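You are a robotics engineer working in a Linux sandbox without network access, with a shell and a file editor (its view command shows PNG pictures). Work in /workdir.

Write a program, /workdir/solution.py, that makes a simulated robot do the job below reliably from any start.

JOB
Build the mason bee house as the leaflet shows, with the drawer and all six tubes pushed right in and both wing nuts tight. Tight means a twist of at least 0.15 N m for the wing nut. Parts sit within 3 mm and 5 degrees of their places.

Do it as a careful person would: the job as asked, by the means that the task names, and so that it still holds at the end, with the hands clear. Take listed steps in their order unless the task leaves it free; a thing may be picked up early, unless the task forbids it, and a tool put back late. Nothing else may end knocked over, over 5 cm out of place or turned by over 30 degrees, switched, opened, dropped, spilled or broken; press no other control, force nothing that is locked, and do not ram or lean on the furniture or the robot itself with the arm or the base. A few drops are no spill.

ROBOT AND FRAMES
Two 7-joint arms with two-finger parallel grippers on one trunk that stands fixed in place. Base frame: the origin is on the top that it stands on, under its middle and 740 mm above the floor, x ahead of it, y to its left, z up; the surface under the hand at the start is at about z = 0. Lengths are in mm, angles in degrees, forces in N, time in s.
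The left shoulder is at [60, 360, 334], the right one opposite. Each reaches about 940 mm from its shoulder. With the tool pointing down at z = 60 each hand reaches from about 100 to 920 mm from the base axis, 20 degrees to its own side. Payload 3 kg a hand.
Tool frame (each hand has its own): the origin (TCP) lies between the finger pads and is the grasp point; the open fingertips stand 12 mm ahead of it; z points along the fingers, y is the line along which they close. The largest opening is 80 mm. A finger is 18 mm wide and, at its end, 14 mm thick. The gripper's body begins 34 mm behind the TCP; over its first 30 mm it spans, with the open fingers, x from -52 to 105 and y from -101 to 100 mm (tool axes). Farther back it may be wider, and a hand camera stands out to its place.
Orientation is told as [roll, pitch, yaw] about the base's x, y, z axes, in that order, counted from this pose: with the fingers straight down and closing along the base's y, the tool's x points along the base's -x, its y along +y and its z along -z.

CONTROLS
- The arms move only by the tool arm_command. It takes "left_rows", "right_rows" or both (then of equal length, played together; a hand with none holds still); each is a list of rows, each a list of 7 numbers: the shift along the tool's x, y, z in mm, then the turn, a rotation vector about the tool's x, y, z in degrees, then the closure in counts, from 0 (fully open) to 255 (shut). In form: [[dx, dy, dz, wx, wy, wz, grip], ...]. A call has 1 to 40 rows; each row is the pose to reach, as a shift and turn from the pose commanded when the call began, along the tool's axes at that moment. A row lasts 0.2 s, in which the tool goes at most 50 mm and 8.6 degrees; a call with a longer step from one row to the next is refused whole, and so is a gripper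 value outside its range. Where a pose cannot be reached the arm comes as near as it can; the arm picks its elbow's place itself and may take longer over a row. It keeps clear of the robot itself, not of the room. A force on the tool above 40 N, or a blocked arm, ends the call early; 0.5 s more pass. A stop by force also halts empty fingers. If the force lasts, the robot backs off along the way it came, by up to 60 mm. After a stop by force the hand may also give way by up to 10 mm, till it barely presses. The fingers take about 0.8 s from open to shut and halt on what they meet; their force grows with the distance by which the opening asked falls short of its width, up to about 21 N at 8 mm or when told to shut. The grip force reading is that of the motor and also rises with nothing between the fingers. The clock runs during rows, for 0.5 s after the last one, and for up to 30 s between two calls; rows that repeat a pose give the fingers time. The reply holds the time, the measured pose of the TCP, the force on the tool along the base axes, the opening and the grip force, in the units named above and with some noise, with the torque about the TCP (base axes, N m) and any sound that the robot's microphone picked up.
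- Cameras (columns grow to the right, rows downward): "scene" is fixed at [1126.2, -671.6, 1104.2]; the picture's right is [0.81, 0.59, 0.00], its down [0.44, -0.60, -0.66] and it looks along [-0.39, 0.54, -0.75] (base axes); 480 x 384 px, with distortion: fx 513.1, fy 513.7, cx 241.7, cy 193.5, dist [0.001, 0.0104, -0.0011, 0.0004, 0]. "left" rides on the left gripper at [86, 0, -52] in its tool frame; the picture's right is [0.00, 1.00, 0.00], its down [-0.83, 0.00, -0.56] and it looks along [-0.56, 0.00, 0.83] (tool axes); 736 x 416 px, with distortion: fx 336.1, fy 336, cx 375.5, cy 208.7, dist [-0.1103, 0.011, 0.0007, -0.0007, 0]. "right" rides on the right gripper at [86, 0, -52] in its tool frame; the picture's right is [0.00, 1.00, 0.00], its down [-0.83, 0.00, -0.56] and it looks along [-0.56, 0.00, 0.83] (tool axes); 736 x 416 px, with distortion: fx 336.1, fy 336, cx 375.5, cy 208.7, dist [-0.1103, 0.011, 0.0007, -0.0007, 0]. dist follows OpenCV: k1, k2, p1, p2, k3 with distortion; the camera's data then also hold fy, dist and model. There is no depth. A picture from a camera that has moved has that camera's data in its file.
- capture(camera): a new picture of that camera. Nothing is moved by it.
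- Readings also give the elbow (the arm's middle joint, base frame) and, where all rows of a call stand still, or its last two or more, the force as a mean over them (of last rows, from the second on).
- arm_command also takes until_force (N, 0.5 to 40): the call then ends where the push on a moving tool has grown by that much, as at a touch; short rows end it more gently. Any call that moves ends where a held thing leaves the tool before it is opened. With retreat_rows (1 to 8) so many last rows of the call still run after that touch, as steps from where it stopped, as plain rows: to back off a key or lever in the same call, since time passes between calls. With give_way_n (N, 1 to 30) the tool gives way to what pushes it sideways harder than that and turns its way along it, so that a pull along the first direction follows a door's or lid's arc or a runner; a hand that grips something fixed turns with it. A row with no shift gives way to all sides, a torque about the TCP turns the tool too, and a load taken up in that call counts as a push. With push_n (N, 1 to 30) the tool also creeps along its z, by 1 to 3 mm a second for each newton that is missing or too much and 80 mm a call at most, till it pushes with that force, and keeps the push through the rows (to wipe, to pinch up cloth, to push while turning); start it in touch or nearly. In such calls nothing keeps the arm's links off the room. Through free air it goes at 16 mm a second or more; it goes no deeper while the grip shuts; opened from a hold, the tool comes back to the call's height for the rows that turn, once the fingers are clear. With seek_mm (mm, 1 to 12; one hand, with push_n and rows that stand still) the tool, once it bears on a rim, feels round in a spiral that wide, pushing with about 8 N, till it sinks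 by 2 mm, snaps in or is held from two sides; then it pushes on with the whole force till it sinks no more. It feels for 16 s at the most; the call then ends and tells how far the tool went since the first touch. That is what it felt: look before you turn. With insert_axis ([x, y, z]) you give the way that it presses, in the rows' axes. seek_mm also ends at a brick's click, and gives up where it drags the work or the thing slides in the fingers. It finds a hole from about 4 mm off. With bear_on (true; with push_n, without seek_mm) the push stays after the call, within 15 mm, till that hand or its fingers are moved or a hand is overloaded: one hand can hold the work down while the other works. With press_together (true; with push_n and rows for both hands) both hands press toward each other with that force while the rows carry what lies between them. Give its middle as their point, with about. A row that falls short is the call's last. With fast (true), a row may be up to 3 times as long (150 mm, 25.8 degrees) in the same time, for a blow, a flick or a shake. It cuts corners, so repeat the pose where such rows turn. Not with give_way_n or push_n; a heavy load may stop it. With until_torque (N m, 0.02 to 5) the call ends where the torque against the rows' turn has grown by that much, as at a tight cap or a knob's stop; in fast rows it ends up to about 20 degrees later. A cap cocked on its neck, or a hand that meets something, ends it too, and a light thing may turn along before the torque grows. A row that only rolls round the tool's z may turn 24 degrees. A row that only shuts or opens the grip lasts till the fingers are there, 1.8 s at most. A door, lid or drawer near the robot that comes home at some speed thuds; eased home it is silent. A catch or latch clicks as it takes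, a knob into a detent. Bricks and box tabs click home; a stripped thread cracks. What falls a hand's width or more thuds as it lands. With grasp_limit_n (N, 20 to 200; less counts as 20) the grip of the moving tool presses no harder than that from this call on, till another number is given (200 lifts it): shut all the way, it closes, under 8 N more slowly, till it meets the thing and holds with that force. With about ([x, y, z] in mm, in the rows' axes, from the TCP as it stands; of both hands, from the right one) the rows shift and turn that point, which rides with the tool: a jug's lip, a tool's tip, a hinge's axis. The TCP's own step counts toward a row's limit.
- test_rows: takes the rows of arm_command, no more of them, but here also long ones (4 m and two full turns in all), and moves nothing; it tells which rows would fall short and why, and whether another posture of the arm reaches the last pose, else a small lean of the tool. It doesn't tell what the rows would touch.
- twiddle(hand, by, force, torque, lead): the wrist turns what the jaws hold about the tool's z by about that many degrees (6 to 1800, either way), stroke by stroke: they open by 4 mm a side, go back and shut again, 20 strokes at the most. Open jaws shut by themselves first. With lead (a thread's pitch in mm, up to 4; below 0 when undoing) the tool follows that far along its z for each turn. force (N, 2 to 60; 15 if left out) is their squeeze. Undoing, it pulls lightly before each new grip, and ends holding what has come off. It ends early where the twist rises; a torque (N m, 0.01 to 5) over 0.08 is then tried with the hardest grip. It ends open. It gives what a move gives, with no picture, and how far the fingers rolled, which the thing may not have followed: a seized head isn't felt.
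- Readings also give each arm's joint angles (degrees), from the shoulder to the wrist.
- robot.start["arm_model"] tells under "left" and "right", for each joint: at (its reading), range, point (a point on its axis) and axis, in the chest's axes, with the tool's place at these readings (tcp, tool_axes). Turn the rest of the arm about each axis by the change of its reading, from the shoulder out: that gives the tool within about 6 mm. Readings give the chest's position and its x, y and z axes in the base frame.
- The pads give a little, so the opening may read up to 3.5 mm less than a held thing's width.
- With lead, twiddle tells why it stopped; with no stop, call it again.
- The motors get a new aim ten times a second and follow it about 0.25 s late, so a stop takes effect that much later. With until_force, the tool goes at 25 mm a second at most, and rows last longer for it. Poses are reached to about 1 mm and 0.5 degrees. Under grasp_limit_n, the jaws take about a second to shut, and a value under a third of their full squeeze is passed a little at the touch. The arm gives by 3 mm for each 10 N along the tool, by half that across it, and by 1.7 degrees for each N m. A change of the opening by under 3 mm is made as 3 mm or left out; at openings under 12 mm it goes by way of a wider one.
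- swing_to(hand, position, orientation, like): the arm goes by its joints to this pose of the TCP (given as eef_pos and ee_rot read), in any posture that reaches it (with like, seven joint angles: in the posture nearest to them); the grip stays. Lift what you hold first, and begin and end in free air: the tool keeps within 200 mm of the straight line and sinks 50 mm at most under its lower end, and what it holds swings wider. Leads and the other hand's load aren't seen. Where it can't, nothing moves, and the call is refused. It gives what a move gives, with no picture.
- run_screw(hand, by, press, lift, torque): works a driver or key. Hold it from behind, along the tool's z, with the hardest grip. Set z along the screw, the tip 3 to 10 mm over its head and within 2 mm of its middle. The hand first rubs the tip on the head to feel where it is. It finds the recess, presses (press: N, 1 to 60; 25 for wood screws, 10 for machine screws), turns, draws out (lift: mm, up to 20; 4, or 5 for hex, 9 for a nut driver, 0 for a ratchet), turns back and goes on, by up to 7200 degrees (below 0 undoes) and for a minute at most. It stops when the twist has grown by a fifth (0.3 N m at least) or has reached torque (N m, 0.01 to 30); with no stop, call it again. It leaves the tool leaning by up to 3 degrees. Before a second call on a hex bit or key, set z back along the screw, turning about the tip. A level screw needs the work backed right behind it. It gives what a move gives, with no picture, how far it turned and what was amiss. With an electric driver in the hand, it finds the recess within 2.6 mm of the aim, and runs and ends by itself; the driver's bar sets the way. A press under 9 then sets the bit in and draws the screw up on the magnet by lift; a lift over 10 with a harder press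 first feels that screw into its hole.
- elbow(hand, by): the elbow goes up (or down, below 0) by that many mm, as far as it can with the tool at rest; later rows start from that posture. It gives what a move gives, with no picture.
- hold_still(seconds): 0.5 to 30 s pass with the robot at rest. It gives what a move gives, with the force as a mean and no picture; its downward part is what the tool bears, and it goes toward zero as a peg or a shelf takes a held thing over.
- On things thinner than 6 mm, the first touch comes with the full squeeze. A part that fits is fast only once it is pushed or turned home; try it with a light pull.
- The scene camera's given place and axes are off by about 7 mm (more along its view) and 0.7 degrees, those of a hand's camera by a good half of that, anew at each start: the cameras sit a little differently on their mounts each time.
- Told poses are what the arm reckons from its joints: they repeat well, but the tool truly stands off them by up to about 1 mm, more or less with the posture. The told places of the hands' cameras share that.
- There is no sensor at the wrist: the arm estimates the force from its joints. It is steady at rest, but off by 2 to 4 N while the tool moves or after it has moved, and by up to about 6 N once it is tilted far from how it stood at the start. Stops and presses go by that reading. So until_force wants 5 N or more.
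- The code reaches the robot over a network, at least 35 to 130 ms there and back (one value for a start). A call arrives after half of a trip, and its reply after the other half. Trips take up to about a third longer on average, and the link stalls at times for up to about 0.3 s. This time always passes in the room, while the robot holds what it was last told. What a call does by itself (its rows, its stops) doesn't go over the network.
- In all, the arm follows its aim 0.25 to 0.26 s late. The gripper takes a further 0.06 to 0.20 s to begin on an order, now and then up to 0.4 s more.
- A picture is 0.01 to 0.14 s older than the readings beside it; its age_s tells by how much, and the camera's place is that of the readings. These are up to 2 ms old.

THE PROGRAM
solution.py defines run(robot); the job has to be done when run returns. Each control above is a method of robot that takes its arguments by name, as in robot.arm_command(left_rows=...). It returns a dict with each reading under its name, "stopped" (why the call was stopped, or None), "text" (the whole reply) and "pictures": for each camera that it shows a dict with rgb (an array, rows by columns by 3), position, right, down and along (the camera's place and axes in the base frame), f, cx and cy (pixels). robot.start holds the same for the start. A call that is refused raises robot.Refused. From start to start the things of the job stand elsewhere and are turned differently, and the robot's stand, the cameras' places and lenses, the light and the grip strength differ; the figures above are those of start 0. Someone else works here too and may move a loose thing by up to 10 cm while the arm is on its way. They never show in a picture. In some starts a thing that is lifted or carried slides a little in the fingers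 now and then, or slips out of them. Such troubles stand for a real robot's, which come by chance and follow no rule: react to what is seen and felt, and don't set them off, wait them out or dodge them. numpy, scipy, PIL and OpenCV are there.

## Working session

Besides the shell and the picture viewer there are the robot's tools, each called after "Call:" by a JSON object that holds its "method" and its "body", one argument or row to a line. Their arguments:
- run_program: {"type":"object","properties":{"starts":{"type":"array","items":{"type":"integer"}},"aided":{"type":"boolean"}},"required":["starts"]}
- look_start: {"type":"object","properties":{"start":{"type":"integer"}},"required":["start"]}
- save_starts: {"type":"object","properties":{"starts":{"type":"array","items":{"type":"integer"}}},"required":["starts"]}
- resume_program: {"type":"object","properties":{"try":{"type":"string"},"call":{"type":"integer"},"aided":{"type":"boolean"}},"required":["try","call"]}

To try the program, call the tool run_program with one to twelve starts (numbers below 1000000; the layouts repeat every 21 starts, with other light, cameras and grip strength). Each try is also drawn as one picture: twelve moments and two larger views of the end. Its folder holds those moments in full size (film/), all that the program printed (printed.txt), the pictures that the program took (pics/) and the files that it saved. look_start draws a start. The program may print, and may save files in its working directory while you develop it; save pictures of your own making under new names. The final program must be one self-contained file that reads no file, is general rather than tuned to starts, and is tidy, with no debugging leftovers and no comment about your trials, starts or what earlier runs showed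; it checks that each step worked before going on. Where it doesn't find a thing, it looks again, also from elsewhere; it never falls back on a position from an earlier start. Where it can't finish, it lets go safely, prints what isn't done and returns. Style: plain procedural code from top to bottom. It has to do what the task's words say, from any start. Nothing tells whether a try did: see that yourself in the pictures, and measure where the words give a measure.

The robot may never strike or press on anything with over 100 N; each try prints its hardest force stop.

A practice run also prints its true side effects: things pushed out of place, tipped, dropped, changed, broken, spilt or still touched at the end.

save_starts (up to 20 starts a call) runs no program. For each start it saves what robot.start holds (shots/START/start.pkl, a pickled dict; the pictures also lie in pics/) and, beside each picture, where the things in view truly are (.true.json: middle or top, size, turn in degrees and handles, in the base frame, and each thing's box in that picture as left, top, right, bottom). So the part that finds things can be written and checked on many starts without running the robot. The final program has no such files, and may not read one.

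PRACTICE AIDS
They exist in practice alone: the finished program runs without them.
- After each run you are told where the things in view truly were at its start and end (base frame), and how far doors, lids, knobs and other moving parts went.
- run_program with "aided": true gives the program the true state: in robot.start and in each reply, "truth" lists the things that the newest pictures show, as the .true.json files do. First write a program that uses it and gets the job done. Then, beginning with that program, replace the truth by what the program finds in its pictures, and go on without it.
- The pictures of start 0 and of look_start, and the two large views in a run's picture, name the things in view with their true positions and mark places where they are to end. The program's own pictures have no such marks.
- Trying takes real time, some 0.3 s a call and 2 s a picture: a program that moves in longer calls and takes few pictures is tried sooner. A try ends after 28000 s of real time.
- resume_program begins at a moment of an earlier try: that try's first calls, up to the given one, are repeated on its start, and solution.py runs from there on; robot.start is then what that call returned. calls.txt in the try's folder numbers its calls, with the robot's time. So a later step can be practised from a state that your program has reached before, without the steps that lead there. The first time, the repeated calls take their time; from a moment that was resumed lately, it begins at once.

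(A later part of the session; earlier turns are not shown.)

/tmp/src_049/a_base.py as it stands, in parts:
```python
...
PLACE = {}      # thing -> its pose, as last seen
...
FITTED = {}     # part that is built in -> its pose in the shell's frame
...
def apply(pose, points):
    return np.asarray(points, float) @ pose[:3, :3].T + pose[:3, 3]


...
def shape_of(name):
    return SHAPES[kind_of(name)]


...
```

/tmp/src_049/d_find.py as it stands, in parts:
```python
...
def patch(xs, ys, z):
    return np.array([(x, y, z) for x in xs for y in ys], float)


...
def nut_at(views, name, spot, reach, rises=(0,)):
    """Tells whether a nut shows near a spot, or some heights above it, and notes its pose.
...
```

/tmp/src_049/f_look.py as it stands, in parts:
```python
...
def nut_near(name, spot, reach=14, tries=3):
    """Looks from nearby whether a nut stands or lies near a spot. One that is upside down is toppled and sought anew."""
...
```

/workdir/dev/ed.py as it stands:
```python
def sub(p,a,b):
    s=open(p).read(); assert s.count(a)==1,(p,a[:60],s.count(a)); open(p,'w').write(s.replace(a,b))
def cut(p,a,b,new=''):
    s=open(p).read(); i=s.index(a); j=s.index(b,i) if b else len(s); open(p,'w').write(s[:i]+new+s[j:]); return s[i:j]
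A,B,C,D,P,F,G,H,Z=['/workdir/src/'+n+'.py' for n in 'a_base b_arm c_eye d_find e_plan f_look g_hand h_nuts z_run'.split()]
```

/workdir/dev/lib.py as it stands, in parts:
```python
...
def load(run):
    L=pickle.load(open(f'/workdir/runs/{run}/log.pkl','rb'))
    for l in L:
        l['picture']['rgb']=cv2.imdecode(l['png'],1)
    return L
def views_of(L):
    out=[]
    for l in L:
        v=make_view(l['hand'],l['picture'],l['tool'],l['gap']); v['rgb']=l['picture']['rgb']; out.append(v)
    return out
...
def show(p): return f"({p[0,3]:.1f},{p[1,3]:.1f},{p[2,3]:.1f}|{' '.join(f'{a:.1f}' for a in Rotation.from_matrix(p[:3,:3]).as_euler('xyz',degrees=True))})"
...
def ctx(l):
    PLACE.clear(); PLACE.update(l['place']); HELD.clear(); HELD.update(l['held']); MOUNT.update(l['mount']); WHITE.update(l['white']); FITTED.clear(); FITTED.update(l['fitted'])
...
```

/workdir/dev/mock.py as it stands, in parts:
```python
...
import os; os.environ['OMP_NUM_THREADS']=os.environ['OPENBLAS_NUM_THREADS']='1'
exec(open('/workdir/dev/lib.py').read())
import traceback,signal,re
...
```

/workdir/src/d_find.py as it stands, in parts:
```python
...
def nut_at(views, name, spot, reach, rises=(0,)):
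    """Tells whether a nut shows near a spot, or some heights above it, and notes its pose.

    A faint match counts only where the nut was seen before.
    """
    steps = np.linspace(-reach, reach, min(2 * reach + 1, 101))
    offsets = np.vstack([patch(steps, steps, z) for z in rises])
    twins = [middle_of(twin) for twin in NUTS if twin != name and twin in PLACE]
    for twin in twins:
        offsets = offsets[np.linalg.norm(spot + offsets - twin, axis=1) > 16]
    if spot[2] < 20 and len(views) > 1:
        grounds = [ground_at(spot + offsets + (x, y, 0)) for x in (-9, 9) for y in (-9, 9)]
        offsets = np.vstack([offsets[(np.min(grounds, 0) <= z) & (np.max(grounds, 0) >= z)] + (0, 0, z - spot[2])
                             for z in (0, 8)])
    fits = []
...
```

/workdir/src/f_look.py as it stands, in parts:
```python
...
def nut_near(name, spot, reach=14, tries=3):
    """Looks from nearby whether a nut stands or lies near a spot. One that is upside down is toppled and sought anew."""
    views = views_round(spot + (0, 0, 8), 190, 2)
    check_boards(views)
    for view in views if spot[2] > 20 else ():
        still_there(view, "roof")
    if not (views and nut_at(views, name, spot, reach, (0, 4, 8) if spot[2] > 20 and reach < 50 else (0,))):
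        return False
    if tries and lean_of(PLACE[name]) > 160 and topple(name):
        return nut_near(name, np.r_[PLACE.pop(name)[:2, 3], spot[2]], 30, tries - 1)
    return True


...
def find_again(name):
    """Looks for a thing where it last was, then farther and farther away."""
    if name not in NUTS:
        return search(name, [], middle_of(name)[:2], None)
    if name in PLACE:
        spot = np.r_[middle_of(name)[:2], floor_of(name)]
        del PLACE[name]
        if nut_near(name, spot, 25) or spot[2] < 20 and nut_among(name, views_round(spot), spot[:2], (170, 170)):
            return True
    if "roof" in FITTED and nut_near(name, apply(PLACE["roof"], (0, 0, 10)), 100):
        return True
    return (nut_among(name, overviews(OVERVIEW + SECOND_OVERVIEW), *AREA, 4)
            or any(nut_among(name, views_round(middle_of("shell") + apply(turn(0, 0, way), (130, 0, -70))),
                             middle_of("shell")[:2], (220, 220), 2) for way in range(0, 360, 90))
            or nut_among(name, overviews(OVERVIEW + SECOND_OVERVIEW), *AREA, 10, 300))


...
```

View /tmp/v193.png

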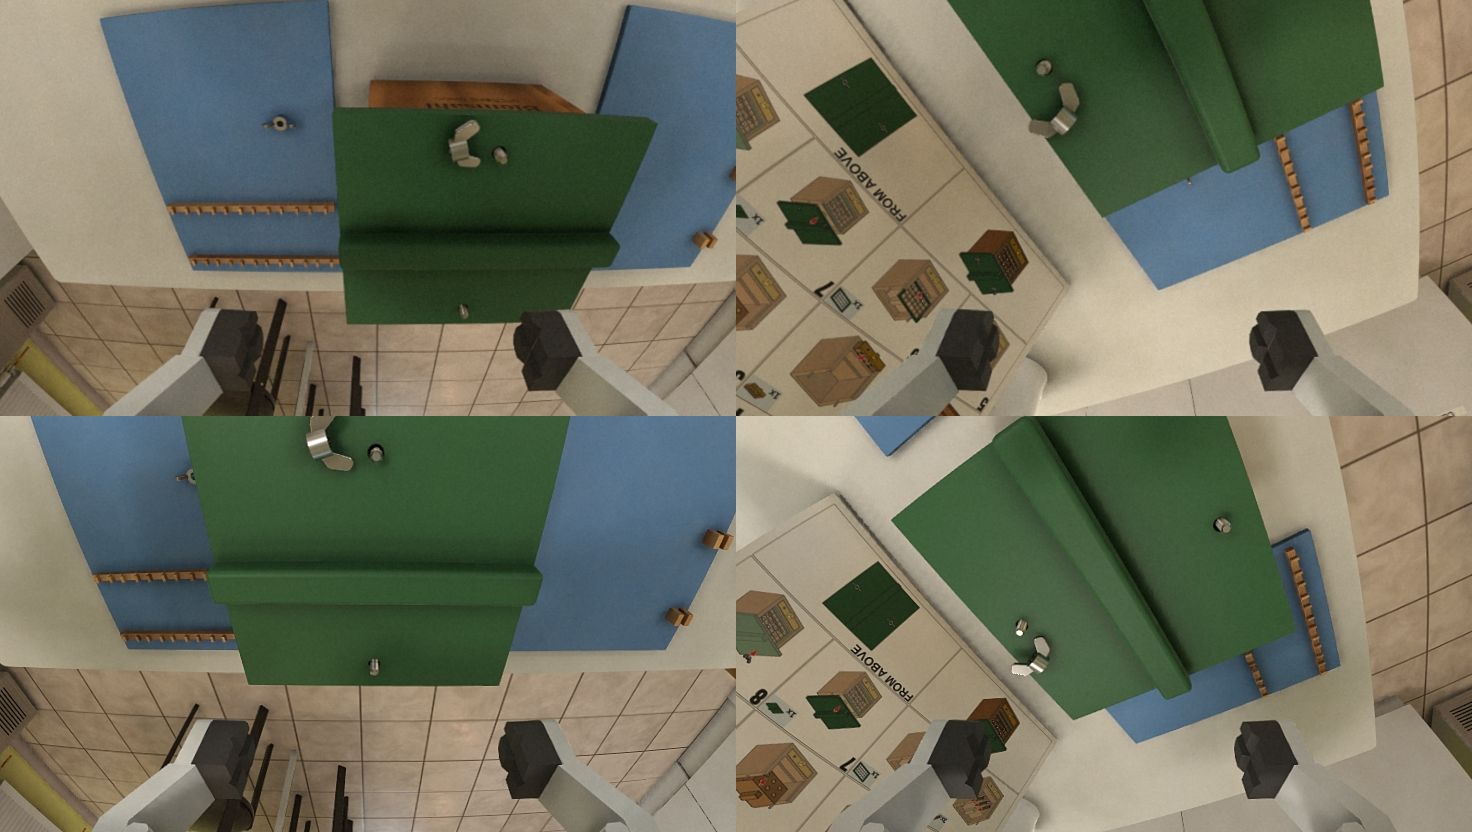

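```bash
cd /workdir && cat > /tmp/t193.py <<'E'
exec(open('/workdir/dev/lib.py').read())
L=load('049_start193')
V=views_of([L[95],L[96]])
ctx(L[96]); PLACE.pop('nut 1',None)
print(shape_of('roof')['low'],shape_of('roof')['high'])
for spot in patch((-50,50),(-62,0,62),10):
    PLACE.pop('nut 1',None)
    t=time.time(); r=nut_at(V,'nut 1',apply(PLACE['roof'],spot),35,(0,))
    print(spot,r,show(PLACE['nut 1']) if 'nut 1' in PLACE else None,round(time.time()-t,1))
E
python /tmp/t193.py; cat src/e_plan.py
```

```text
[-90. -95.   0.] [90.  95.  25.5]
[-50. -62.  10.] False None 4.2
[-50.   0.  10.] True (463.6,6.6,153.3|90.0 0.0 -165.1) 4.0
[-50.  62.  10.] False None 4.4
[ 50. -62.  10.] False None 4.4
[50.  0. 10.] False None 4.4
[50. 62. 10.] False None 4.0


# ---------------------------------------------------------------- planning

BLOCK_HOME = shift(0, 19.5, 47.7)
HOMES = {"drawer": shift(0, -52.5, 11.7), "block": BLOCK_HOME, "guard": shift(0, -71.7, 47.7), "roof": shift(0, -6, 136)}
TUBE_HOMES = [shift(x, -15, z - 0.7) for x, _, z in HOLES]      # in the block's frame, the lower row first


def grasps(width, opening, points, turns):
    """Grasps: the tool's pose in the thing's frame, the width between the pads and the opening to come with."""
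    return [(shift(*point) @ aimed(*angles), width, opening) for angles in turns for point in points]


ACROSS, ALONG = ((0, 0), (180, 0)), ((90, 0), (-90, 0))
GRASPS = {
    "shell": grasps(12, 34, [(x, 76.5, 118) for x in (0, 15, -15)], ACROSS)
    + grasps(12, 26, [(x, 76.5, 128) for x in (25, -25)], ACROSS),
    "drawer": grasps(7, 17, [(19, -26.5, 24)], ACROSS[:1]) + grasps(7, 17, [(-19, -26.5, 24)], ACROSS[1:]),
    "block": grasps(17.8, 38, [(0, 0, 80)], ALONG) + grasps(17.8, 38, [(0, 15, 80), (0, -15, 80)], ALONG)
    + grasps(17.8, 38, [(0, 0, 83)], [(90, -20), (-90, -20)]),
    "guard": grasps(6, 26, [(0, 0, 84), (20, 0, 84), (-20, 0, 84)], ACROSS),
    "roof": grasps(20, 40, [(0, 0, 24), (0, 20, 24), (0, -20, 24)], ALONG),
    "tube": grasps(13, 19, [(0, -59.5, 3)], [(90, 33), (90, 26), (90, 40)]),
}
MOVING_GRASPS = {
    "drawer": grasps(7, 17, [(19, -26.5, 24), (-19, -26.5, 24)], ACROSS)
    + grasps(5.1, 15, [(-57.2, 10, 24), (57.2, 10, 24)], ALONG) + grasps(5.2, 15, [(0, 45.8, 24)], ACROSS),
    "block": GRASPS["block"]
    + grasps(17.8, 38, [(0, 0, 83)], [(heading, lean) for lean in (20, -42, 42) for heading in (90, -90)]),
    "tube": grasps(13, 19, [(0, y, 7) for y in (0, 15, -15, 35, -35)], ALONG)
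    + grasps(13, 19, [(0, y, 14.3) for y in (0, 30, -30)], ALONG),
}

# kind -> where it begins to enter the house and where it is let go, as shifts from its home
WAYS = {"drawer": ((0, -78.5, 1.8), (0, -29, 0.6)), "block": ((0, 0, 87.5), (0, 0, 0)),
        "guard": ((0, 0, 87.5), (0, 0, 0)), "roof": ((0, 0, 20), (0, 0, -1)), "tube": ((0, -95, 0.9), (0, -37, 0.7))}
# kind -> the point that is pushed on, and the leans of the tool that can do it
PUSHES = {"drawer": ((0, -48.5, 13), (35, 25, 45)), "tube": ((0, -60, 0), (58, 65))}
FINGER_EDGE = shift(9, 0, 12)
# kind -> how far from home a part's farthest corner may seem to be
SLACK = {"drawer": 1.5, "tube": 1.3, "block": 2.5, "guard": 2.8, "roof": 5.5}


def put(name, pose):
    """Notes where a thing is. The shell and the parts that are built in go together."""
    if name in FITTED:
        name, pose = "shell", pose @ inverse(FITTED[name])
    PLACE[name] = pose
    if name == "shell":
        PLACE.update({part: pose @ local for part, local in FITTED.items()})


def without(name, test, *arguments, **options):
    """What a test gives if a thing is out of the way."""
    stood = PLACE.pop(name)
    result = test(*arguments, **options)
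    PLACE[name] = stood
    return result


def hands_for(name):
    """The hands, the one whose shoulder is nearer to the thing first."""
    return sorted(HANDS, key=lambda hand: np.linalg.norm(ROBOT[hand]["points"][0] - middle_of(name)))


def floor_of(name):
    """The height of what a nut rests on."""
    lowest = apply(PLACE[name], (0, 0, 8.5))[2] - 7.5
    return min((0, 8, apply(PLACE["roof"], (0, 0, 10))[2]), key=lambda level: abs(level - lowest))


def pinch(name, point, heading, lean, above=0):
    """The tool's pose in a nut's frame that has a point between the pads and the fingertips just clear of the floor."""
    pose = aimed(heading, lean)
    height = floor_of(name) + above + 1.4 + np.abs(pose[2, :3]) @ FINGER_EDGE[:3, 3]
    pose[:3, 3] = point + pose[:3, 2] * (height - point[2]) / pose[2, 2]
    return inverse(PLACE[name]) @ pose


def hub_grasps(name):
    hub = apply(PLACE[name], (0, 0, 4.6))
    return [(pinch(name, hub, yaw_of(PLACE[name]) + side, 0, 0.8), 12.6, 30) for side in (0, 180)]


def wing_grasps(name):
    """Grasps of a nut by the tips of its wings. That of a lying nut has the camera above when the nut is stood up."""
    pose = PLACE[name]
    turns = [(yaw_of(pose) + side, 0) for side in (90, -90)]
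    if lean_of(pose) > 45:
        turns = [(np.degrees(np.arctan2(pose[1, 2], pose[0, 2])), lean) for lean in (0, -10)]
    return [(pinch(name, apply(pose, (0, 0, 13)), *angles), 33, 42) for angles in turns]


def nut_grasps(name):
    """The grasps with which a nut can be stood up. One that is upside down has none."""
    lean = lean_of(PLACE[name])
    return (wing_grasps(name) if lean < 160 else []) + (hub_grasps(name) if lean < 45 else [])


def topplings(name):
    """Grasps beside a nut that is upside down: as the fingers close, the one pushes it over."""
    middle, yaw = middle_of(name), yaw_of(PLACE[name])
    return [(pinch(name, apply(flat(*middle, yaw), (0, aside, 0)), yaw + side, lean, 9), 24, 54)
            for lean in (0, -22, 22) for aside in (12, -12) for side in (0, 180)]


def nut_pinches(name, turns, stances):
    """Grasps round a nut's middle, turned by some angles from its wings. A stance is height, lean and shift."""
    middle, yaw = apply(PLACE[name], (0, 0, 7.5)), yaw_of(PLACE[name])
    return [(pinch(name, apply(flat(*middle, yaw + angle), (aside + lean / 8, 0, 0)), yaw + angle, lean, above),
             12, 42 if angle % 180 else 30) for above, lean, aside in stances for angle in turns]


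def moving_grasps(name):
    """Grasps that do for moving a thing aside."""
    if name not in NUTS:
        return MOVING_GRASPS.get(kind_of(name), GRASPS[kind_of(name)])
    return nut_pinches(name, (0, 180, 90, -90, 105, -75, 75, -105), ((0, 0, 0), (0, -22, 0), (0, 0, 5), (0, 0, -5)))


def rough_grasps(name):
    """Grasps that may get a nut out of a cramped spot, though it turns in them or they take it above a board's edge."""
    stances = [(above, lean, aside) for above, aside in ((0, 0), (0, 5), (0, -5), (8, 0)) for lean in (0, -25, 25, 45)]
    return nut_pinches(name, sorted(range(0, 360, 15), key=lambda angle: abs(wrap(4 * angle))), stances)


def takings(name, options, hands=None):
    """The hands and grasps by which a thing can be taken, each with the pose that the thing is then said to have."""
    for hand in hands or hands_for(name):
        poses = [PLACE[name]]
        if name in TUBES:
            way = poses[0][:3, 1] * np.sign(poses[0][:3, 1] @ (ROBOT[hand]["points"][0] - poses[0][:3, 3]))
            level = flat(*poses[0][:3, 3], np.degrees(np.arctan2(-way[0], way[1]))) @ turn(np.degrees(way[2]), 0, 0)
            poses = [level, level @ turn(0, 0, 180)] if options is GRASPS["tube"] else poses
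        for pose in poses:
            for grasp in options:
                if passable(hand, [raised(pose @ grasp[0], 55), pose @ grasp[0]], grasp[2], (name,)):
                    yield hand, grasp, pose


def liftings(name, options, hands=None):
    """The takings by which a thing can also be lifted high: not those below the other, parked hand."""
    hands = [hand for hand in hands or hands_for(name) if np.linalg.norm((PARKED[other(hand)][:3, 3] - middle_of(name))[:2]) > 220]
    return takings(name, options, hands) if hands else ()


def way_in(name):
    """The direction in which a part goes in, in its own frame."""
    return np.array([0, 1, 0] if kind_of(name) in PUSHES else [0, 0, -1])


def on_way(name, home, depth):
    """The part's pose when it has entered the house by so much."""
    return PLACE["shell"] @ home @ shift(*WAYS[kind_of(name)][0] + depth * way_in(name))


def way_of(name, home):
    """The part's poses clear of the house and where it is let go."""
    return on_way(name, home, -40 if name in TUBES else -16), PLACE["shell"] @ home @ shift(*WAYS[kind_of(name)][1])


def plan_part(name, home, spare=5, hands=None):
    """A taking with which the part can also be built in, or None."""
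    way = way_of(name, home)
    if load_room(name, way[0], ("shell", *FITTED, *BOARDS)) < 5 + spare / 2:
        return None
    for hand, grasp, pose in liftings(name, GRASPS[kind_of(name)], hands):
        if without(name, passable, hand, [at @ grasp[0] for at in way], grasp[2], ("shell",), spare):
            return hand, grasp, pose
    return None


def best_plan(name, home):
    """As plan_part, by the nearer hand if it has some room to spare."""
    plans = (plan_part(name, home, spare, [hand]) for spares in ((9, 5), (2,)) for hand in hands_for(name) for spare in spares)
    return next(filter(None, plans), None)


def plan_push(name, home, hands=HANDS, spare=5):
    """A hand, and its pose when its shut fingers have pushed the part home, or None."""
    point, leans = PUSHES[kind_of(name)]
    end = PLACE["shell"] @ home @ shift(*point) @ shift(-0.12 * home[0, 3], 0, 0)
    back = shift(*end[:3, 1] * (WAYS[kind_of(name)][1][1] - 15))
    for hand in hands:
        for lean in leans:
            pose = end @ aimed(90, lean) @ inverse(FINGER_EDGE)
            if without(name, passable, hand, [back @ pose, pose], 0, spare=spare):
                return hand, pose
    return None


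def plan_backing(hand, home, postures, spare=4):
    """The pose in which a hand's shut fingers stand behind the shell, in line with the push on a part, or None."""
    for height in home[2, 3] + np.array([10, 30]):
        for lean in (55, 42, 68):
            for aside in (0, 25, -25, 50, -50):
                edge = shift(home[0, 3], 83.5 + 13.5 * abs(np.sin(np.radians(aside))), np.clip(height, 45, 122))
                pose = PLACE["shell"] @ edge @ aimed(aside - 90, lean) @ inverse(FINGER_EDGE)
                if all(passable(hand, [pose @ shift(0, 0, -25), pose], 0, ("shell", *FITTED), spare, other_joints=joints)
                       for joints in postures):
                    return pose
    return None


def drawer_goes_in(spare):
    return goes_in("drawer", HOMES["drawer"], spare)


def supposing(homes, drift, test, *arguments):
    """What a test gives once some more parts are built in and the house has been pushed back by so much."""
    places, fitted = dict(PLACE), dict(FITTED)
    FITTED.update({**homes, **fitted})
    put("shell", PLACE["shell"] @ shift(0, drift, 0))
    result = test(*arguments)
    for table, before in ((PLACE, places), (FITTED, fitted)):
        table.clear()
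        table.update(before)
    return result


def goes_in(name, home, spare):
    """Whether a part is built in or can be. A tube may be tight, so the other hand has to get behind the house."""
    if name in FITTED:
        return True
    plan = plan_part(name, home, spare)
    if plan is None or kind_of(name) not in PUSHES:
        return plan is not None
    push = plan_push(name, home, (plan[0], other(plan[0])), spare)
    return bool(push) and (name == "drawer" or plan_backing(other(push[0]), home, [solve(*push)], spare / 2) is not None)


def in_reach(name, ways, grips=moving_grasps):
    """Whether a thing can be taken in so many ways."""
    return len(list(islice(takings(name, grips(name)), ways))) == ways


def stud_in_reach(stud, spare):
    return any(plan_turning(stud, hand, spare) for hand in HANDS)


def averted(pose):
    """By how much the shell's front is turned away from the tubes' board."""
    x, y, _ = apply(inverse(pose), PLACE["tube board"][:3, 3])
    return abs(np.degrees(np.arctan2(x, -y)))


def rest_goes_in(spare):
    """Whether all the parts after the drawer can be built in where the shell stands, which gives way to the pushes."""
    end = PLACE["shell"] @ BLOCK_HOME @ shift(0, -75, 18) @ aimed(90, 58)
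    if spare > 3 and averted(PLACE["shell"]) > 50 or solve(hands_for(TUBES[5])[0], end, spare=spare) is None:
        return False
    done, far = {"drawer": HOMES["drawer"]}, 20 + spare
    for name, home, drift in [("block", BLOCK_HOME, 0), (TUBES[0], BLOCK_HOME @ TUBE_HOMES[0], 0),
                              (TUBES[5], BLOCK_HOME @ TUBE_HOMES[2], far), ("guard", HOMES["guard"], far),
                              ("roof", HOMES["roof"], far)]:
        if not supposing(done, drift, goes_in, name, home, spare):
            return False
        if name == "guard" and not all(supposing(done, 8, in_reach, nut, spare // 4 * 2, rough_grasps)
                                       for nut in NUTS if nut in PLACE):
            return False
        done[name] = home
    return all(supposing(done, 15, stud_in_reach, stud, spare // 2) for stud in STUDS)


def off_site(name):
    """Whether a thing is out of the space between the boards, where the house is built."""
    frame = inverse(PLACE["tube board"])
    x, y, _ = apply(frame, middle_of(name))
    return x * np.sign(apply(frame, middle_of("roof board"))[0]) < 100 or abs(y) > 180


def too_heavy(name):
    """Whether a thing is part of the house, and that has become too heavy to be lifted."""
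    return "block" in FITTED and name in ("shell", *FITTED)


def house_room(step):
    """The room round the house after a shift."""
    return min(load_room(part, step @ PLACE[part], ("shell", *FITTED)) for part in ("shell", *FITTED))


def slides(name):
    """The poses of a part of the house to which the whole can be slid, short of the table's edge, the nearer ones first."""
    frame, found = inverse(PLACE["tube board"]), []
    least, edge = np.clip(house_room(np.eye(4)) - 1, 0.5, 6), min((frame @ PLACE[name])[1, 3] - 5, -60)
    for way in range(0, 360, 20):
        for twist in (0, 0.25, -0.25, 1, -1):
            for length in range(12, 160, 12):
                goal = shift(*apply(turn(0, 0, way), (length, 0, 0))) @ PLACE[name] @ turn(0, 0, twist * length)
                if abs(twist * length) > 60 or (frame @ goal)[1, 3] < edge or house_room(goal @ inverse(PLACE[name])) < least:
                    break
                found.append((length * (1 + abs(twist)), goal))
    return [goal for _, goal in sorted(found, key=lambda entry: entry[0])]


def free_places(name):
    """Poses on and between the boards where a thing has room, the roomier and nearer ones first.

    Once the drawer is in, the shell had best face the tubes, with room behind it.
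    """
    if too_heavy(name):
        return slides(name)
    if name in TUBES:
        empty = [slot for slot in SLOTS if distances(slot[None, :3, 3], (name,))[0] > 10]
        return sorted((slot @ turn(0, 0, yaw) for slot in empty for yaw in (0, 180)), key=lambda at: sum(apart(PLACE[name], at)))
    stance = np.eye(4)
    if name in NUTS:
        stance = shift(*-PLACE[name][:2, 3], -floor_of(name)) @ PLACE[name]
    frame = PLACE["tube board"]
    corners = np.vstack([apply(inverse(frame) @ PLACE[board], shape_of(board)["points"]) for board in BOARDS])
    body = apply(stance, shape_of(name)["skin"])
    low, high = body.min(0), body.max(0)
    foot = patch(*[np.linspace(a, b, int((b - a) / 12) + 2) for a, b in zip(low[:2], high[:2])], 7)
    edge = max(20, 0.9 * (high - low)[:2].min() / 2)
    skip = (name, *FITTED) if name == "shell" else (name,)
    found = []
    for spot in apply(frame, patch(*[np.arange(a + edge, b - edge, 17) for a, b in
                                     zip(corners.min(0)[:2], corners.max(0)[:2])], 0)):
        ground = ground_at(spot)
        if distances(np.array([[*spot[:2], ground + 7]]), skip + BOARDS * bool(ground))[0] < edge:
            continue
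        for yaw in range(0, 360, 15 if name == "shell" else 30):
            pose = flat(*spot[:2], ground, yaw_of(frame) + yaw)
            room = distances(apply(pose, foot), skip + BOARDS * bool(ground)).min()
            if room > 9 and (ground_at(apply(pose, foot * 1.05)) == ground).all():
                moved, turned = apart(PLACE[name], pose @ stance)
                if name == "shell" and FITTED:
                    moved, turned = moved / 2, 4 * averted(pose)
                    room = distances(apply(pose @ shift(0, 22, 0), foot), skip).min()
                found.append((moved + 0.3 * turned - 4 * min(room, 30), pose @ stance))
    return [pose for _, pose in sorted(found, key=lambda entry: entry[0])]


def plan_move(name, goal, options):
    """One of some takings, and a height at which a thing can be moved to a pose with it, or None."""
    way = [between(PLACE[name], goal, share) for share in np.linspace(0, 1, 31)]
    for lift in (0,) if too_heavy(name) else (10, 19, 33, 48, 108):
        if not lift or min(load_room(name, raised(pose, lift - 3), FITTED if name == "shell" else ()) for pose in way) > 5:
            for hand, grasp, _ in options:
                tools = [raised(pose, max(lift - 3, 0)) @ grasp[0] for pose in way[::3]] + [goal @ grasp[0]]
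                if without(name, passable, hand, tools, grasp[2]):
                    return hand, grasp, lift
            return None
    return None


def plan_place(name, need, grips):
    """A pose of a thing at which a need is met, with the move by one of some grasps that takes it there, or None."""
    start = PLACE[name]
    options = list(islice(takings(name, grips), 12))
    places = free_places(name) if options else []
    for spare, goals in ((14, places[:80]), (8, places[:700]), (3, places[:200])):
        for goal in goals:
            put(name, goal)
            fine = need(spare)
            put(name, start)
            move = fine and plan_move(name, goal, options)
            if move:
                return goal, *move
    return None


STUDS = shift(-68, 0, 10), shift(68, 0, 10)                             # in the roof's frame
LEDGES = [shift(x, y, 10) for x in (-62, 62) for y in (-67, 67)]        # where a nut can be stood on the roof


def plan_standing(name, spare=5):
    """A taking with which a nut can be stood on the roof, and its pose there, or None."""
    for hand, grasp, _ in liftings(name, nut_grasps(name)):
        goals = [PLACE["roof"] @ ledge @ turn(0, 0, yaw) for ledge in LEDGES for yaw in range(0, 360, 15)]
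        goals = [goal for goal in goals if without(name, hand_room, goal @ grasp[0], grasp[2]) > 3.5]
        for need in (20, spare):
            for goal in goals:
                if without(name, passable, hand, [raised(goal, 45) @ grasp[0], goal @ grasp[0]], grasp[2], spare=need):
                    return hand, grasp, goal
    return None


def steadyings(hand, stud, postures, spare):
    """The poses in which a hand's shut fingers rest on the roof, across from a stud and clear of the other arm."""
    for lean in (55, 42, 68, 30):
        for y in (-72, 72):
            spot = PLACE["roof"] @ shift(-stud[0, 3], y, 10)
            for aside in (0, 30, -30, 60, -60):
                pose = spot @ aimed(np.degrees(np.arctan2(-y, stud[0, 3])) + aside, lean) @ shift(9, 0, -12)
                if all(passable(hand, [raised(pose, 25), pose], 0, ("roof", "shell"), spare, other_joints=joints)
                       for joints in postures):
                    yield pose


def plan_turning(stud, hand, spare=5):
    """The pose from which a hand can turn a nut by half a turn while the other steadies the house, and its postures."""
    for heading in range(0, 360, 20):
        start = PLACE["roof"] @ stud @ shift(0, 0, 17) @ aimed(heading, 0)
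        sweep = [start @ turn(0, 0, angle) for angle in range(0, 181, 45)]
        if passable(hand, [raised(start, 45)] + sweep, 42, NUTS, spare + 5):
            postures = follow(hand, start, sweep[2], solve(hand, start))
            postures = postures and postures + (follow(hand, sweep[2], sweep[4], postures[-1]) or [])
            if postures and next(steadyings(other(hand), stud, postures[::6], spare), None) is not None:
                return start, postures[::6]
    return None
```

```bash
cd /workdir && cat src/g_hand.py
```

```text
# ---------------------------------------------------------------- handling

def take(hand, name, grasp):
    """Takes hold of a thing, after a last look from just above it."""
    local, width, opening = grasp
    open_to(hand, opening)
    if not travel(hand, raised(PLACE[name] @ local, 55)) or not still_there(look(hand), name):
        return False
    goal = PLACE[name] @ local
    if apart(tool_of(hand), goal)[1] > 20 or not passable(hand, [raised(goal, 28), goal], opening, (name,), 1, 0.5):
        return False
    settle(hand, raised(goal, 28))
    low = name in NUTS and lean_of(PLACE[name]) > 45
    glide(hand, raised(goal, 2 * low), 4, until_force=12)
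    if arrived(hand, raised(goal, 2 * low), 2.5):
        if low:
            glide(hand, raised(goal, -7), 1, until_force=7)
            glide(hand, raised(tool_of(hand), 0.5))
        open_to(hand, 0)
        if width - 5 < gap_of(hand) < opening - 4:
            TAKEN[hand] = tool_of(hand), opening, PLACE[name]
            HELD[hand] = name, inverse(tool_of(hand)) @ PLACE.pop(name)
            return True
        open_to(hand, opening)
        if name in NUTS:
            BLOCKED.append((hand, goal))
    glide(hand, raised(goal, 55))
    return False


def carried(hand, pose):
    """The tool's pose that gives its load this pose."""
    return pose @ inverse(HELD[hand][1])


def let_go(hand, opening):
    """Opens the fingers and lifts them clear."""
    name, grasp = HELD.pop(hand)
    put(name, tool_of(hand) @ grasp)
    open_to(hand, opening)
    tool = tool_of(hand)
    glide(hand, shift(*-25 * PLACE[name][:3, 1]) @ tool if name in TUBES else raised(tool, 45), 15)


def move(name, goal, hand, grasp, lift):
    """Lifts a thing a little, or not at all, and sets it down at another pose."""
    if not take(hand, name, grasp):
        return False
    glide(hand, raised(tool_of(hand), lift), 8)
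    start, end = tool_of(hand) @ HELD[hand][1], raised(goal, lift)
    length, angle = apart(start, end)
    shares = eased(int(max(length / (15 if lift else 5), angle / 5)) + 2)
    fine = holds(hand) and play(hand, [carried(hand, between(start, end, share)) for share in shares])
    if holds(hand):
        glide(hand, raised(tool_of(hand), -lift), 4, until_force=15)
        let_go(hand, grasp[2])
    if fine:
        put(name, goal)
    return still_there(look(hand), name) and fine


def arrange(name, need):
    """Moves a thing, if it has to be moved for a need to be met. A nut in a cramped spot is first got into the open."""
    for spare in (6, 4, 3):
        if need(spare):
            return True
        plan = plan_place(name, need, moving_grasps(name))
        if plan is None and name in NUTS:
            plan = plan_place(name, lambda more: in_reach(name, more // 2 + 3), rough_grasps(name))
        if plan is None or all(np.less(apart(PLACE[name], plan[0]), (4, 3))):
            break
        if not move(name, *plan) and not find_again(name):
            return False
    return bool(need(3))


def arrange_house(rider, need):
    """Arranges the house, together with a part that is in or on it but not yet home."""
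    FITTED[rider] = inverse(PLACE["shell"]) @ PLACE[rider]
    arrange("roof" if "roof" in FITTED else "shell", need)
    del FITTED[rider]


def aim(hand, slack):
    """Takes a look at the load and the shell. Tells whether both show, and the load has slid by less than the slack."""
    name, before = HELD[hand]
    view = look(hand)
    if not still_held(view) or name != "roof" and not still_there(view, "shell"):
        return False
    if name in TUBES:
        put("shell", levelled("shell"))
    points = shape_of(name)["skin"]
    return np.linalg.norm(apply(before, points) - apply(HELD[hand][1], points), axis=1).max() < slack


def line_up(hand, name, home):
    """Takes the load to the start of its way in, after a look from above that. Tells whether it can go on."""
    if not (travel(hand, carried(hand, raised(way_of(name, home)[0], 22))) and holds(hand) and aim(hand, np.inf)):
        return False
    tools = [carried(hand, pose) for pose in way_of(name, home)]
    if not passable(hand, tools, TAKEN[hand][1], ("shell",), 1, 1):
        BLOCKED.append((hand, tools[1]))
        return False
    return glide(hand, tools[0], 8)


def depth_of(hand, home):
    """How far the hand's load has entered the house."""
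    name, grasp = HELD[hand]
    return (inverse(on_way(name, home, 0)) @ tool_of(hand) @ grasp)[:3, 3] @ way_in(name)


def enter(hand, name, home, nudge):
    """Takes the load along its way into the house. Tells whether it got to where it is let go."""
    if not (settle(hand, carried(hand, on_way(name, home, -5) @ nudge)) and aim(hand, 7)
            and settle(hand, carried(hand, on_way(name, home, -4) @ nudge))
            and glide(hand, carried(hand, on_way(name, home, 8) @ nudge), 1.6, until_force=7)
            and aim(hand, 7) and depth_of(hand, home) > 5):
        return False
    end = carried(hand, way_of(name, home)[1] @ between(np.eye(4), nudge, 0.5))
    glide(hand, end, 5, until_force=12)
    return apart(tool_of(hand), end)[0] < 16


def bring(hand, name, home):
    """Brings the load into the house, trying a little aside where it doesn't enter."""
    way = way_in(name)
    for x, y in ((0, 0), (0, 0), (0, 1), (0, -1), (1, 0), (-1, 0)):
        if not line_up(hand, name, home):
            break
        if enter(hand, name, home, shift(*(np.cross((1, 0, 0), way) * y + (x, 0, 0)) * (1.4 if way[1] else 0.8))):
            return True
        back = max(depth_of(hand, home), -10) + (40 if name in TUBES else 16)
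        glide(hand, shift(*-back * on_way(name, home, 0)[:3, :3] @ way) @ tool_of(hand), 6)
        if not holds(hand):
            break
    return False


def holds(hand):
    """Whether the hand still has its load. If not, it is noted as lying below, and the hand goes up."""
    if hand in HELD and gap_of(hand) < 1.5:
        name, grasp = HELD.pop(hand)
        pose = tool_of(hand) @ grasp
        roofed = "roof" in FITTED and (np.abs(apply(inverse(PLACE["roof"]), pose[:3, 3])[:2]) < 95).all()
        put(name, flat(*pose[:2, 3], PLACE["roof"][2, 3] + 10 if roofed else ground_at(pose[:3, 3]), yaw_of(pose)))
        glide(hand, raised(tool_of(hand), 80), 15)
    return hand in HELD


def resting_places(hand):
    """The poses in which the hand's load can be set down: where it was taken, then some free ones."""
    name, stood = HELD[hand][0], TAKEN[hand][2]
    yield stood
    park(hand)
    yield stood
    PLACE[name] = stood
    places = free_places(name)
    del PLACE[name]
    yield from places[::len(places) // 12 + 1]


def put_back(hand):
    """Sets down a load that the hand still has. A drooping tube is set on its far end first."""
    if not holds(hand):
        return
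    name, (taken, opening, stood) = HELD[hand][0], TAKEN[hand]
    for place in resting_places(hand):
        if not holds(hand):
            return
        first = tool = place @ inverse(stood) @ taken
        if name in TUBES:
            x, y, z = apply(place, (0, 60, 0)) - apply(tool @ HELD[hand][1], (0, 60, 0))
            first = shift(x, y, max(z, 0)) @ tool
        if travel(hand, raised(first, 45)):
            break
    if holds(hand):
        glide(hand, raised(tool_of(hand), first[2, 3] - tool_of(hand)[2, 3]), 3, until_force=8)
        if first is not tool and apart(tool_of(hand), first)[0] < 15:
            glide(hand, tool, 3, until_force=8)
            HELD[hand] = name, inverse(tool) @ place
        let_go(hand, opening)


def build_in(name, home):
    """Takes a part and brings it into the house. Gives the hand that did it, or None."""
    for _ in range(7):
        if not any(arrange(thing, lambda spare: plan_part(name, home, max(spare - 4, 2))) for thing in (name, "shell")):
            if not (arrange("shell", lambda spare: in_reach(name, spare // 3)) and find_again(name)):
                return None
            continue
        hand, grasp, PLACE[name] = best_plan(name, home)
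        if name == "roof" and not check_house(hand):
            return None
        if take(hand, name, grasp):
            glide(hand, raised(tool_of(hand), 30), 8)
            for again in (True, False):
                if holds(hand) and still_held(look(hand)) and bring(hand, name, home):
                    let_go(hand, grasp[2])
                    if kind_of(name) not in PUSHES or still_there(look(hand), name):
                        return hand
                if not (again and holds(hand) and park(hand) and check_house(other(hand))):
                    break
            put_back(hand)
        if hand in HELD:
            return None
        if fell_in(hand, name, home):
            return hand
        if not find_again(name):
            return None
    return None


def fell_in(hand, name, home):
    """Whether a part that was lost next to its place in the house is there."""
    if np.linalg.norm(middle_of(name)[:2] - apply(PLACE["shell"] @ home, shape_of(name)["middle"])[:2]) > 60:
        return False
    stood = PLACE.pop(name)
    view = check_house(hand)
    if view and short_of_home(view, name, home) is not None:
        return True
    PLACE[name] = stood
    return False


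def back_up(hand, home, postures):
    """Sets a hand's shut fingers behind the shell, if there is room for that."""
    pose = plan_backing(hand, home, postures)
    if pose is not None:
        open_to(hand, 0)
        if travel(hand, pose @ shift(0, 0, -25), alone=False):
            HOLDING.add(hand)
            glide(hand, pose, 5, until_force=8)


def release(hand):
    if hand in HOLDING:
        glide(hand, tool_of(hand) @ shift(0, 0, -35), 8)
        HOLDING.remove(hand)


def push_in(hand, name, home, force):
    """Pushes a part in with shut fingers; for a firm push the other hand backs the house. Gives how far short it stays."""
    arrange_house(name, lambda spare: plan_push(name, home, spare=max(spare - 4, 2)))
    plan = plan_push(name, home, (hand, other(hand))) or plan_push(name, home, spare=2)
    if plan is None:
        return None
    hand, goal = plan
    way = (PLACE["shell"] @ home)[:3, 1]
    out = max((PLACE["shell"] @ home)[:3, 3] @ way - PLACE[name][:3, 3] @ way, 0)
    open_to(hand, 0)
    if not travel(hand, shift(*-way * (out + 10)) @ goal):
        return None
    if force > 15:
        back_up(other(hand), home, [joints_of(hand), solve(hand, goal, spare=2)])
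    glide(hand, shift(*way * (1.5 + 0.75 * force * busy(other(hand)))) @ goal, 2, until_force=force)
    view = look(hand)
    PLACE[name] = PLACE["shell"] @ home
    seen = still_there(view, "shell")
    short = PUSHES[kind_of(name)][0][1] - apply(inverse(PLACE["shell"] @ home) @ view["tool"], FINGER_EDGE[:3, 3])[1]
    PLACE[name] = PLACE["shell"] @ home @ shift(0, -max(short, 0), 0)
    glide(hand, shift(*-way * 30) @ tool_of(hand), 8)
    release(other(hand))
    return short if seen and (force <= 15 or check_house(hand)) else None


def press_down(hand, name, home, force):
    """Presses on the top of a part with shut fingers. Gives how far from home a corner of it may be after that, or None."""
    top = shift(0, 0, shape_of(name)["high"][2] + 12)
    for heading in range(0, 360, 45):
        pose = PLACE[name] @ top @ aimed(heading, 0)
        if passable(hand, [raised(pose, 30), raised(pose, 2)], 0, (name,)):
            open_to(hand, 0)
            if travel(hand, raised(pose, 15)):
                touched = not glide(hand, raised(pose, -25), 2, until_force=force)
                height = (inverse(PLACE["shell"] @ home @ top) @ tool_of(hand))[2, 3] - 1
                glide(hand, raised(tool_of(hand), 40))
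                return 2 * height if touched and height > -3 else None
    return None


def seat(hand, name, home):
    """Brings a part in the house home and checks that, by sight or by where the push on it ends."""
    for force in (12, 24, 30, 30):
        if kind_of(name) in PUSHES:
            short = push_in(hand, name, home, force)
        else:
            view = look(hand) if name == "roof" else check_house(hand)
            short = view and short_of_home(view, name, home)
            if short is not None and short >= SLACK[name]:
                short = press_down(hand, name, home, force)
        if short is None:
            check_house(hand)
        elif short < SLACK[kind_of(name)]:
            seen = inverse(PLACE["shell"]) @ PLACE[name]
            FITTED[name] = flat(*seen[:2, 3], home[2, 3], yaw_of(seen)) if name == "block" else home
            put("shell", PLACE["shell"])
            return True
    return False


def install(name, home):
    """Builds a part in. One that is lowered in and doesn't seat is lifted out and brought once more."""
    for _ in range(1 if kind_of(name) in PUSHES else 2):
        hand = build_in(name, home)
        if hand is None:
            break
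        if seat(hand, name, home):
            return True
    return False
```

```bash
cd /workdir && cat > /tmp/e1.py <<'E'
exec(open('/workdir/dev/ed.py').read())
sub(F,'''nut_at(views, name, spot, reach, (0, 4, 8) if spot[2] > 20 and reach < 50 else (0,))''','''nut_at(views, name, spot, reach, (0, 4, 8) if spot[2] > 20 else (0,))''')
sub(F,'''    if "roof" in FITTED and nut_near(name, apply(PLACE["roof"], (0, 0, 10)), 100):
        return True
''','''    tiles = patch((-52, 52), (0, -62, 62), 10) if "roof" in FITTED else ()
    if any(nut_near(name, apply(PLACE["roof"], tile), 35) for tile in tiles):
        return True
''')
sub(D,'''    steps = np.linspace(-reach, reach, min(2 * reach + 1, 101))
''','''    steps = range(-reach, reach + 1)
''')
E
python /tmp/e1.py; awk 'length>124 {print FILENAME":"FNR": "length}' src/*.py; cat dev/main.py; cat dev/hooks.py
```

```text
src/a_base.py:102: 129
src/b_arm.py:274: 131
src/d_find.py:186: 126
src/e_plan.py:144: 131
src/e_plan.py:176: 127
src/e_plan.py:291: 126
src/e_plan.py:306: 129
src/h_nuts.py:142: 125
import traceback
_roll=roll
def roll(hand,angle,step=12,**o):
    ok=_roll(hand,angle,step,**o); r=ROBOT['now']
    if GRIP[hand]==255: print(f"   roll {angle:.0f} {'' if ok else 'STOP'} z{r[hand+'_eef_pos'][2]} T{twist_of(hand):.2f} gap {gap_of(hand)}",[l[:80] for l in r['text'].split('\n') if 'sound' in l] or '')
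    return ok
def _val(name):
    f=globals()[name]
    def g(*a,**k):
        r=f(*a,**k); print(f"{name}({','.join(x for x in a if isinstance(x,str))}) = {r if r is None else round(float(r),1)} c{CALLS[0]}"); return r
    globals()[name]=g
_val('short_of_home')
_val('push_in')
_pb=plan_backing
def plan_backing(h,p,*a):
    r=_pb(h,p,*a)
    if len(a)==1: print('backing',h,r is not None and show(inverse(PLACE['shell'])@r))
    return r
_holds=holds
def holds(h):
    n=HELD.get(h); r=_holds(h)
    if n and not r: print('DROPPED',n[0],show(PLACE[n[0]]),CALLS[0])
    return r
_plan_place=plan_place
def plan_place(name,need,*a):
    t=time.process_time(); r=_plan_place(name,need,*a); print(f"plan_place {name} {show(PLACE[name])} ->",r and f"{show(r[0])} {r[1]} lift {r[3]}",'%.0fs'%(time.process_time()-t)); return r
import sys
class Tee:
    def __init__(s): s.f=open('full.txt','w'); s.o=sys.stdout
    def write(s,t): s.f.write(t); s.f.flush()
    def flush(s): pass
def run(robot):
    tee=sys.stdout=Tee(); t0=time.process_time()
    parts = ["drawer", "block", *TUBES, "guard", "roof", *NUTS]
    try:
        tag=begin0(robot)
        if tag and tag!='survey': parts=parts[parts.index(tag)+1:]
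        if tag or survey():
            if not tag: mark('survey')
            while parts and step(parts[0]):
                mark(parts.pop(0))
            if not parts: parts=[n for n,s in zip(NUTS,STUDS) if not stays_down(n,s)]
        for hand in HANDS:
            release(hand); put_back(hand)
        for hand in HANDS: park(hand)
    except Exception:
        e=traceback.format_exc(); print(e); tee.o.write(e[-400:])
    finally:
        sys.stdout=tee.o; dump()
    print("Not done: " + ", ".join(parts) if parts else "built.", 'cpu %.0f'%(time.process_time()-t0))

import pickle, time, glob, json, os
LOG=[]
_make_view=make_view
def make_view(hand,picture,tool,gap):
    LOG.append(dict(hand=hand,picture={k:v for k,v in picture.items() if k!='rgb'},png=cv2.imencode('.png',picture['rgb'])[1],tool=tool,gap=gap,place={k:v.copy() for k,v in PLACE.items()},held=dict(HELD),mount=dict(MOUNT),white=dict(WHITE),fitted=dict(FITTED),t=ROBOT['now']['time_s'],joints={k:joints_of(k) for k in HANDS}))
    v=_make_view(hand,picture,tool,gap); v['id']=len(LOG)-1
    return v
STATES={}; CALLS=[0]
class Counting:
    def __init__(s,r): s.r=r; s.Refused=r.Refused
    def __getattr__(s,k):
        f=getattr(s.r,k)
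        def g(**a):
            CALLS[0]+=1
            try: return f(**a)
            except s.Refused as e: REFUSED[0]=str(e)[:300]; raise
        return g
def mark(tag):
    STATES[round(ROBOT['now']['time_s'],1)]=pickle.dumps((tag,GRIP,MOUNT,WHITE,PLACE,HELD,FITTED,HOLDING,TAKEN,SLOTS,{h:ROBOT[h] for h in HANDS},CALLS[0]))
    print(f"MARK {tag} call={CALLS[0]} t={ROBOT['now']['time_s']}")
def dump():
    for l in LOG:
        if 'rgb' in l['picture']:
            l['picture']=dict(l['picture']); l['png']=cv2.imencode('.png',l['picture'].pop('rgb'))[1]
    pickle.dump(LOG,open('log.pkl','wb')); pickle.dump(STATES,open('states.pkl','wb'))
def begin0(robot):
    ROBOT.update(robot=Counting(robot),now=robot.start)
    t=round(robot.start['time_s'],1)
    if t>1:
        for f in sorted(glob.glob('/workdir/runs/*/states.pkl'))[::-1]:
            S=pickle.load(open(f,'rb')); k=[k for k in S if abs(k-t)<0.6]
            if os.path.exists('/workdir/dev/resume.txt'): k=[k for k in sorted(S)[::-1] if k<t+0.6 and open('/workdir/dev/resume.txt').read().strip() in f]
            if k:
                tag,*ds,slots,arms,CALLS[0]=pickle.loads(S[k[0]]); SLOTS.extend(slots)
                for a,b in zip((GRIP,MOUNT,WHITE,PLACE,HELD,FITTED,HOLDING,TAKEN),ds): a.update(b)
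                ROBOT.update(arms); print('resumed',tag,f); return tag
        print('NO STATE',t); raise SystemExit
    for h in HANDS: ROBOT[h]=read_arm(robot.start,h); ROBOT[h]['parked']=solve(h,PARKED[h]); GRIP[h]=0; MOUNT[h]=np.eye(4)
def show(p): return f"({p[0,3]:.1f},{p[1,3]:.1f},{p[2,3]:.1f}|{' '.join(f'{a:.1f}' for a in Rotation.from_matrix(p[:3,:3]).as_euler('xyz',degrees=True))})"
def brief(h,tag=''):
    r=ROBOT['now']
    print(tag,r[h+'_eef_pos'],r[h+'_ee_rot'],'F',r[h+'_ft_force'],'T',r[h+'_wrist_torque'],'gap',r[h+'_finger_gap'],[l[:260] for l in r['text'].split('\n') if l and not l.startswith(('left','right','chest','time','stops so'))])
_order=order; MOVES=open('moves.txt','w'); REFUSED=['']
def order(control,**a):
    ok=_order(control,**a)
    if control!='hold_still':
        h=a.get('hand') or ('left' if 'left_rows' in a else 'right'); r=ROBOT['now']
        MOVES.write(f"c{CALLS[0]} {control[:5]} {h[0]} {ok} {r[h+'_eef_pos']} {r[h+'_ee_rot']} q{np.round(r[h+'_joint angles']).astype(int).tolist()} F{r[h+'_ft_force']} g{r[h+'_finger_gap']} {np.round(a['like']).astype(int).tolist() if 'like' in a else ''} {[l[:200] for l in r['text'].split(chr(10)) if l and not l.startswith(('left','right','chest','time','stops so'))] if ok is not None else REFUSED[0]}\n"); MOVES.flush()
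    if not ok:
        h=a.get('hand') or ('left' if 'left_rows' in a else 'right'); r=ROBOT['now']
        print(f"  STOP c{CALLS[0]} {h} {r[h+'_eef_pos']} F{r[h+'_ft_force']}",str(r['stopped']).split('):')[-1][:34])
    return ok
def _wrap_fit(f,held):
    def g(view,*a):
        get=lambda: HELD[view['hand']][1] if held else PLACE[a[0]]
        b=get().copy(); ok=f(view,*a); n=HELD[view['hand']][0] if held else a[0]
        print(f"  v{view['id']} {'held ' if held else ''}{n} {'' if ok else 'LOST'}{show(inverse(b)@get())} {agreement([view],n,view['tool']@get() if held else get()):.2f}")
        return ok
    return g
still_there=_wrap_fit(still_there,False); still_held=_wrap_fit(still_held,True)
def _trace(name,only_fail=False):
    f=globals()[name]
    def g(*a,**k):
        r=f(*a,**k)
        if not only_fail or not r: print(f"{name}({','.join(x for x in a if isinstance(x,str))}) -> {bool(r)} c{CALLS[0]}")
        return r
    globals()[name]=g
for _n in ('find_again','move','enter','set_on','turn_down','seen_on','turn_on','fell_in','stand_up','topple'): _trace(_n)
_nut_at=nut_at
def nut_at(views,name,spot,reach,*a,**k):
    ok=_nut_at(views,name,spot,reach,*a,**k)
    print(f"  v{views[0]['id']}-{views[-1]['id']} {name} r{reach}",f"{show(PLACE[name])} {nut_scores(views,name,PLACE[name],np.zeros((1,3)))[0]:.2f} {agreement(views,name,PLACE[name]):.2f}" if ok else f'NONE {np.round(spot)}')
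    return ok
for _n in ('take','travel','find','survey','check_house','arrange','line_up','bring','all_home'): _trace(_n,True)
_steady=steady
def steady(h,*a):
    _steady(h,*a); print('steady',h,h in HOLDING,f"c{CALLS[0]}")
_put_back=put_back
def put_back(h):
    if h in HELD: print('put_back',h,HELD[h][0],f"c{CALLS[0]}")
    _put_back(h)
```

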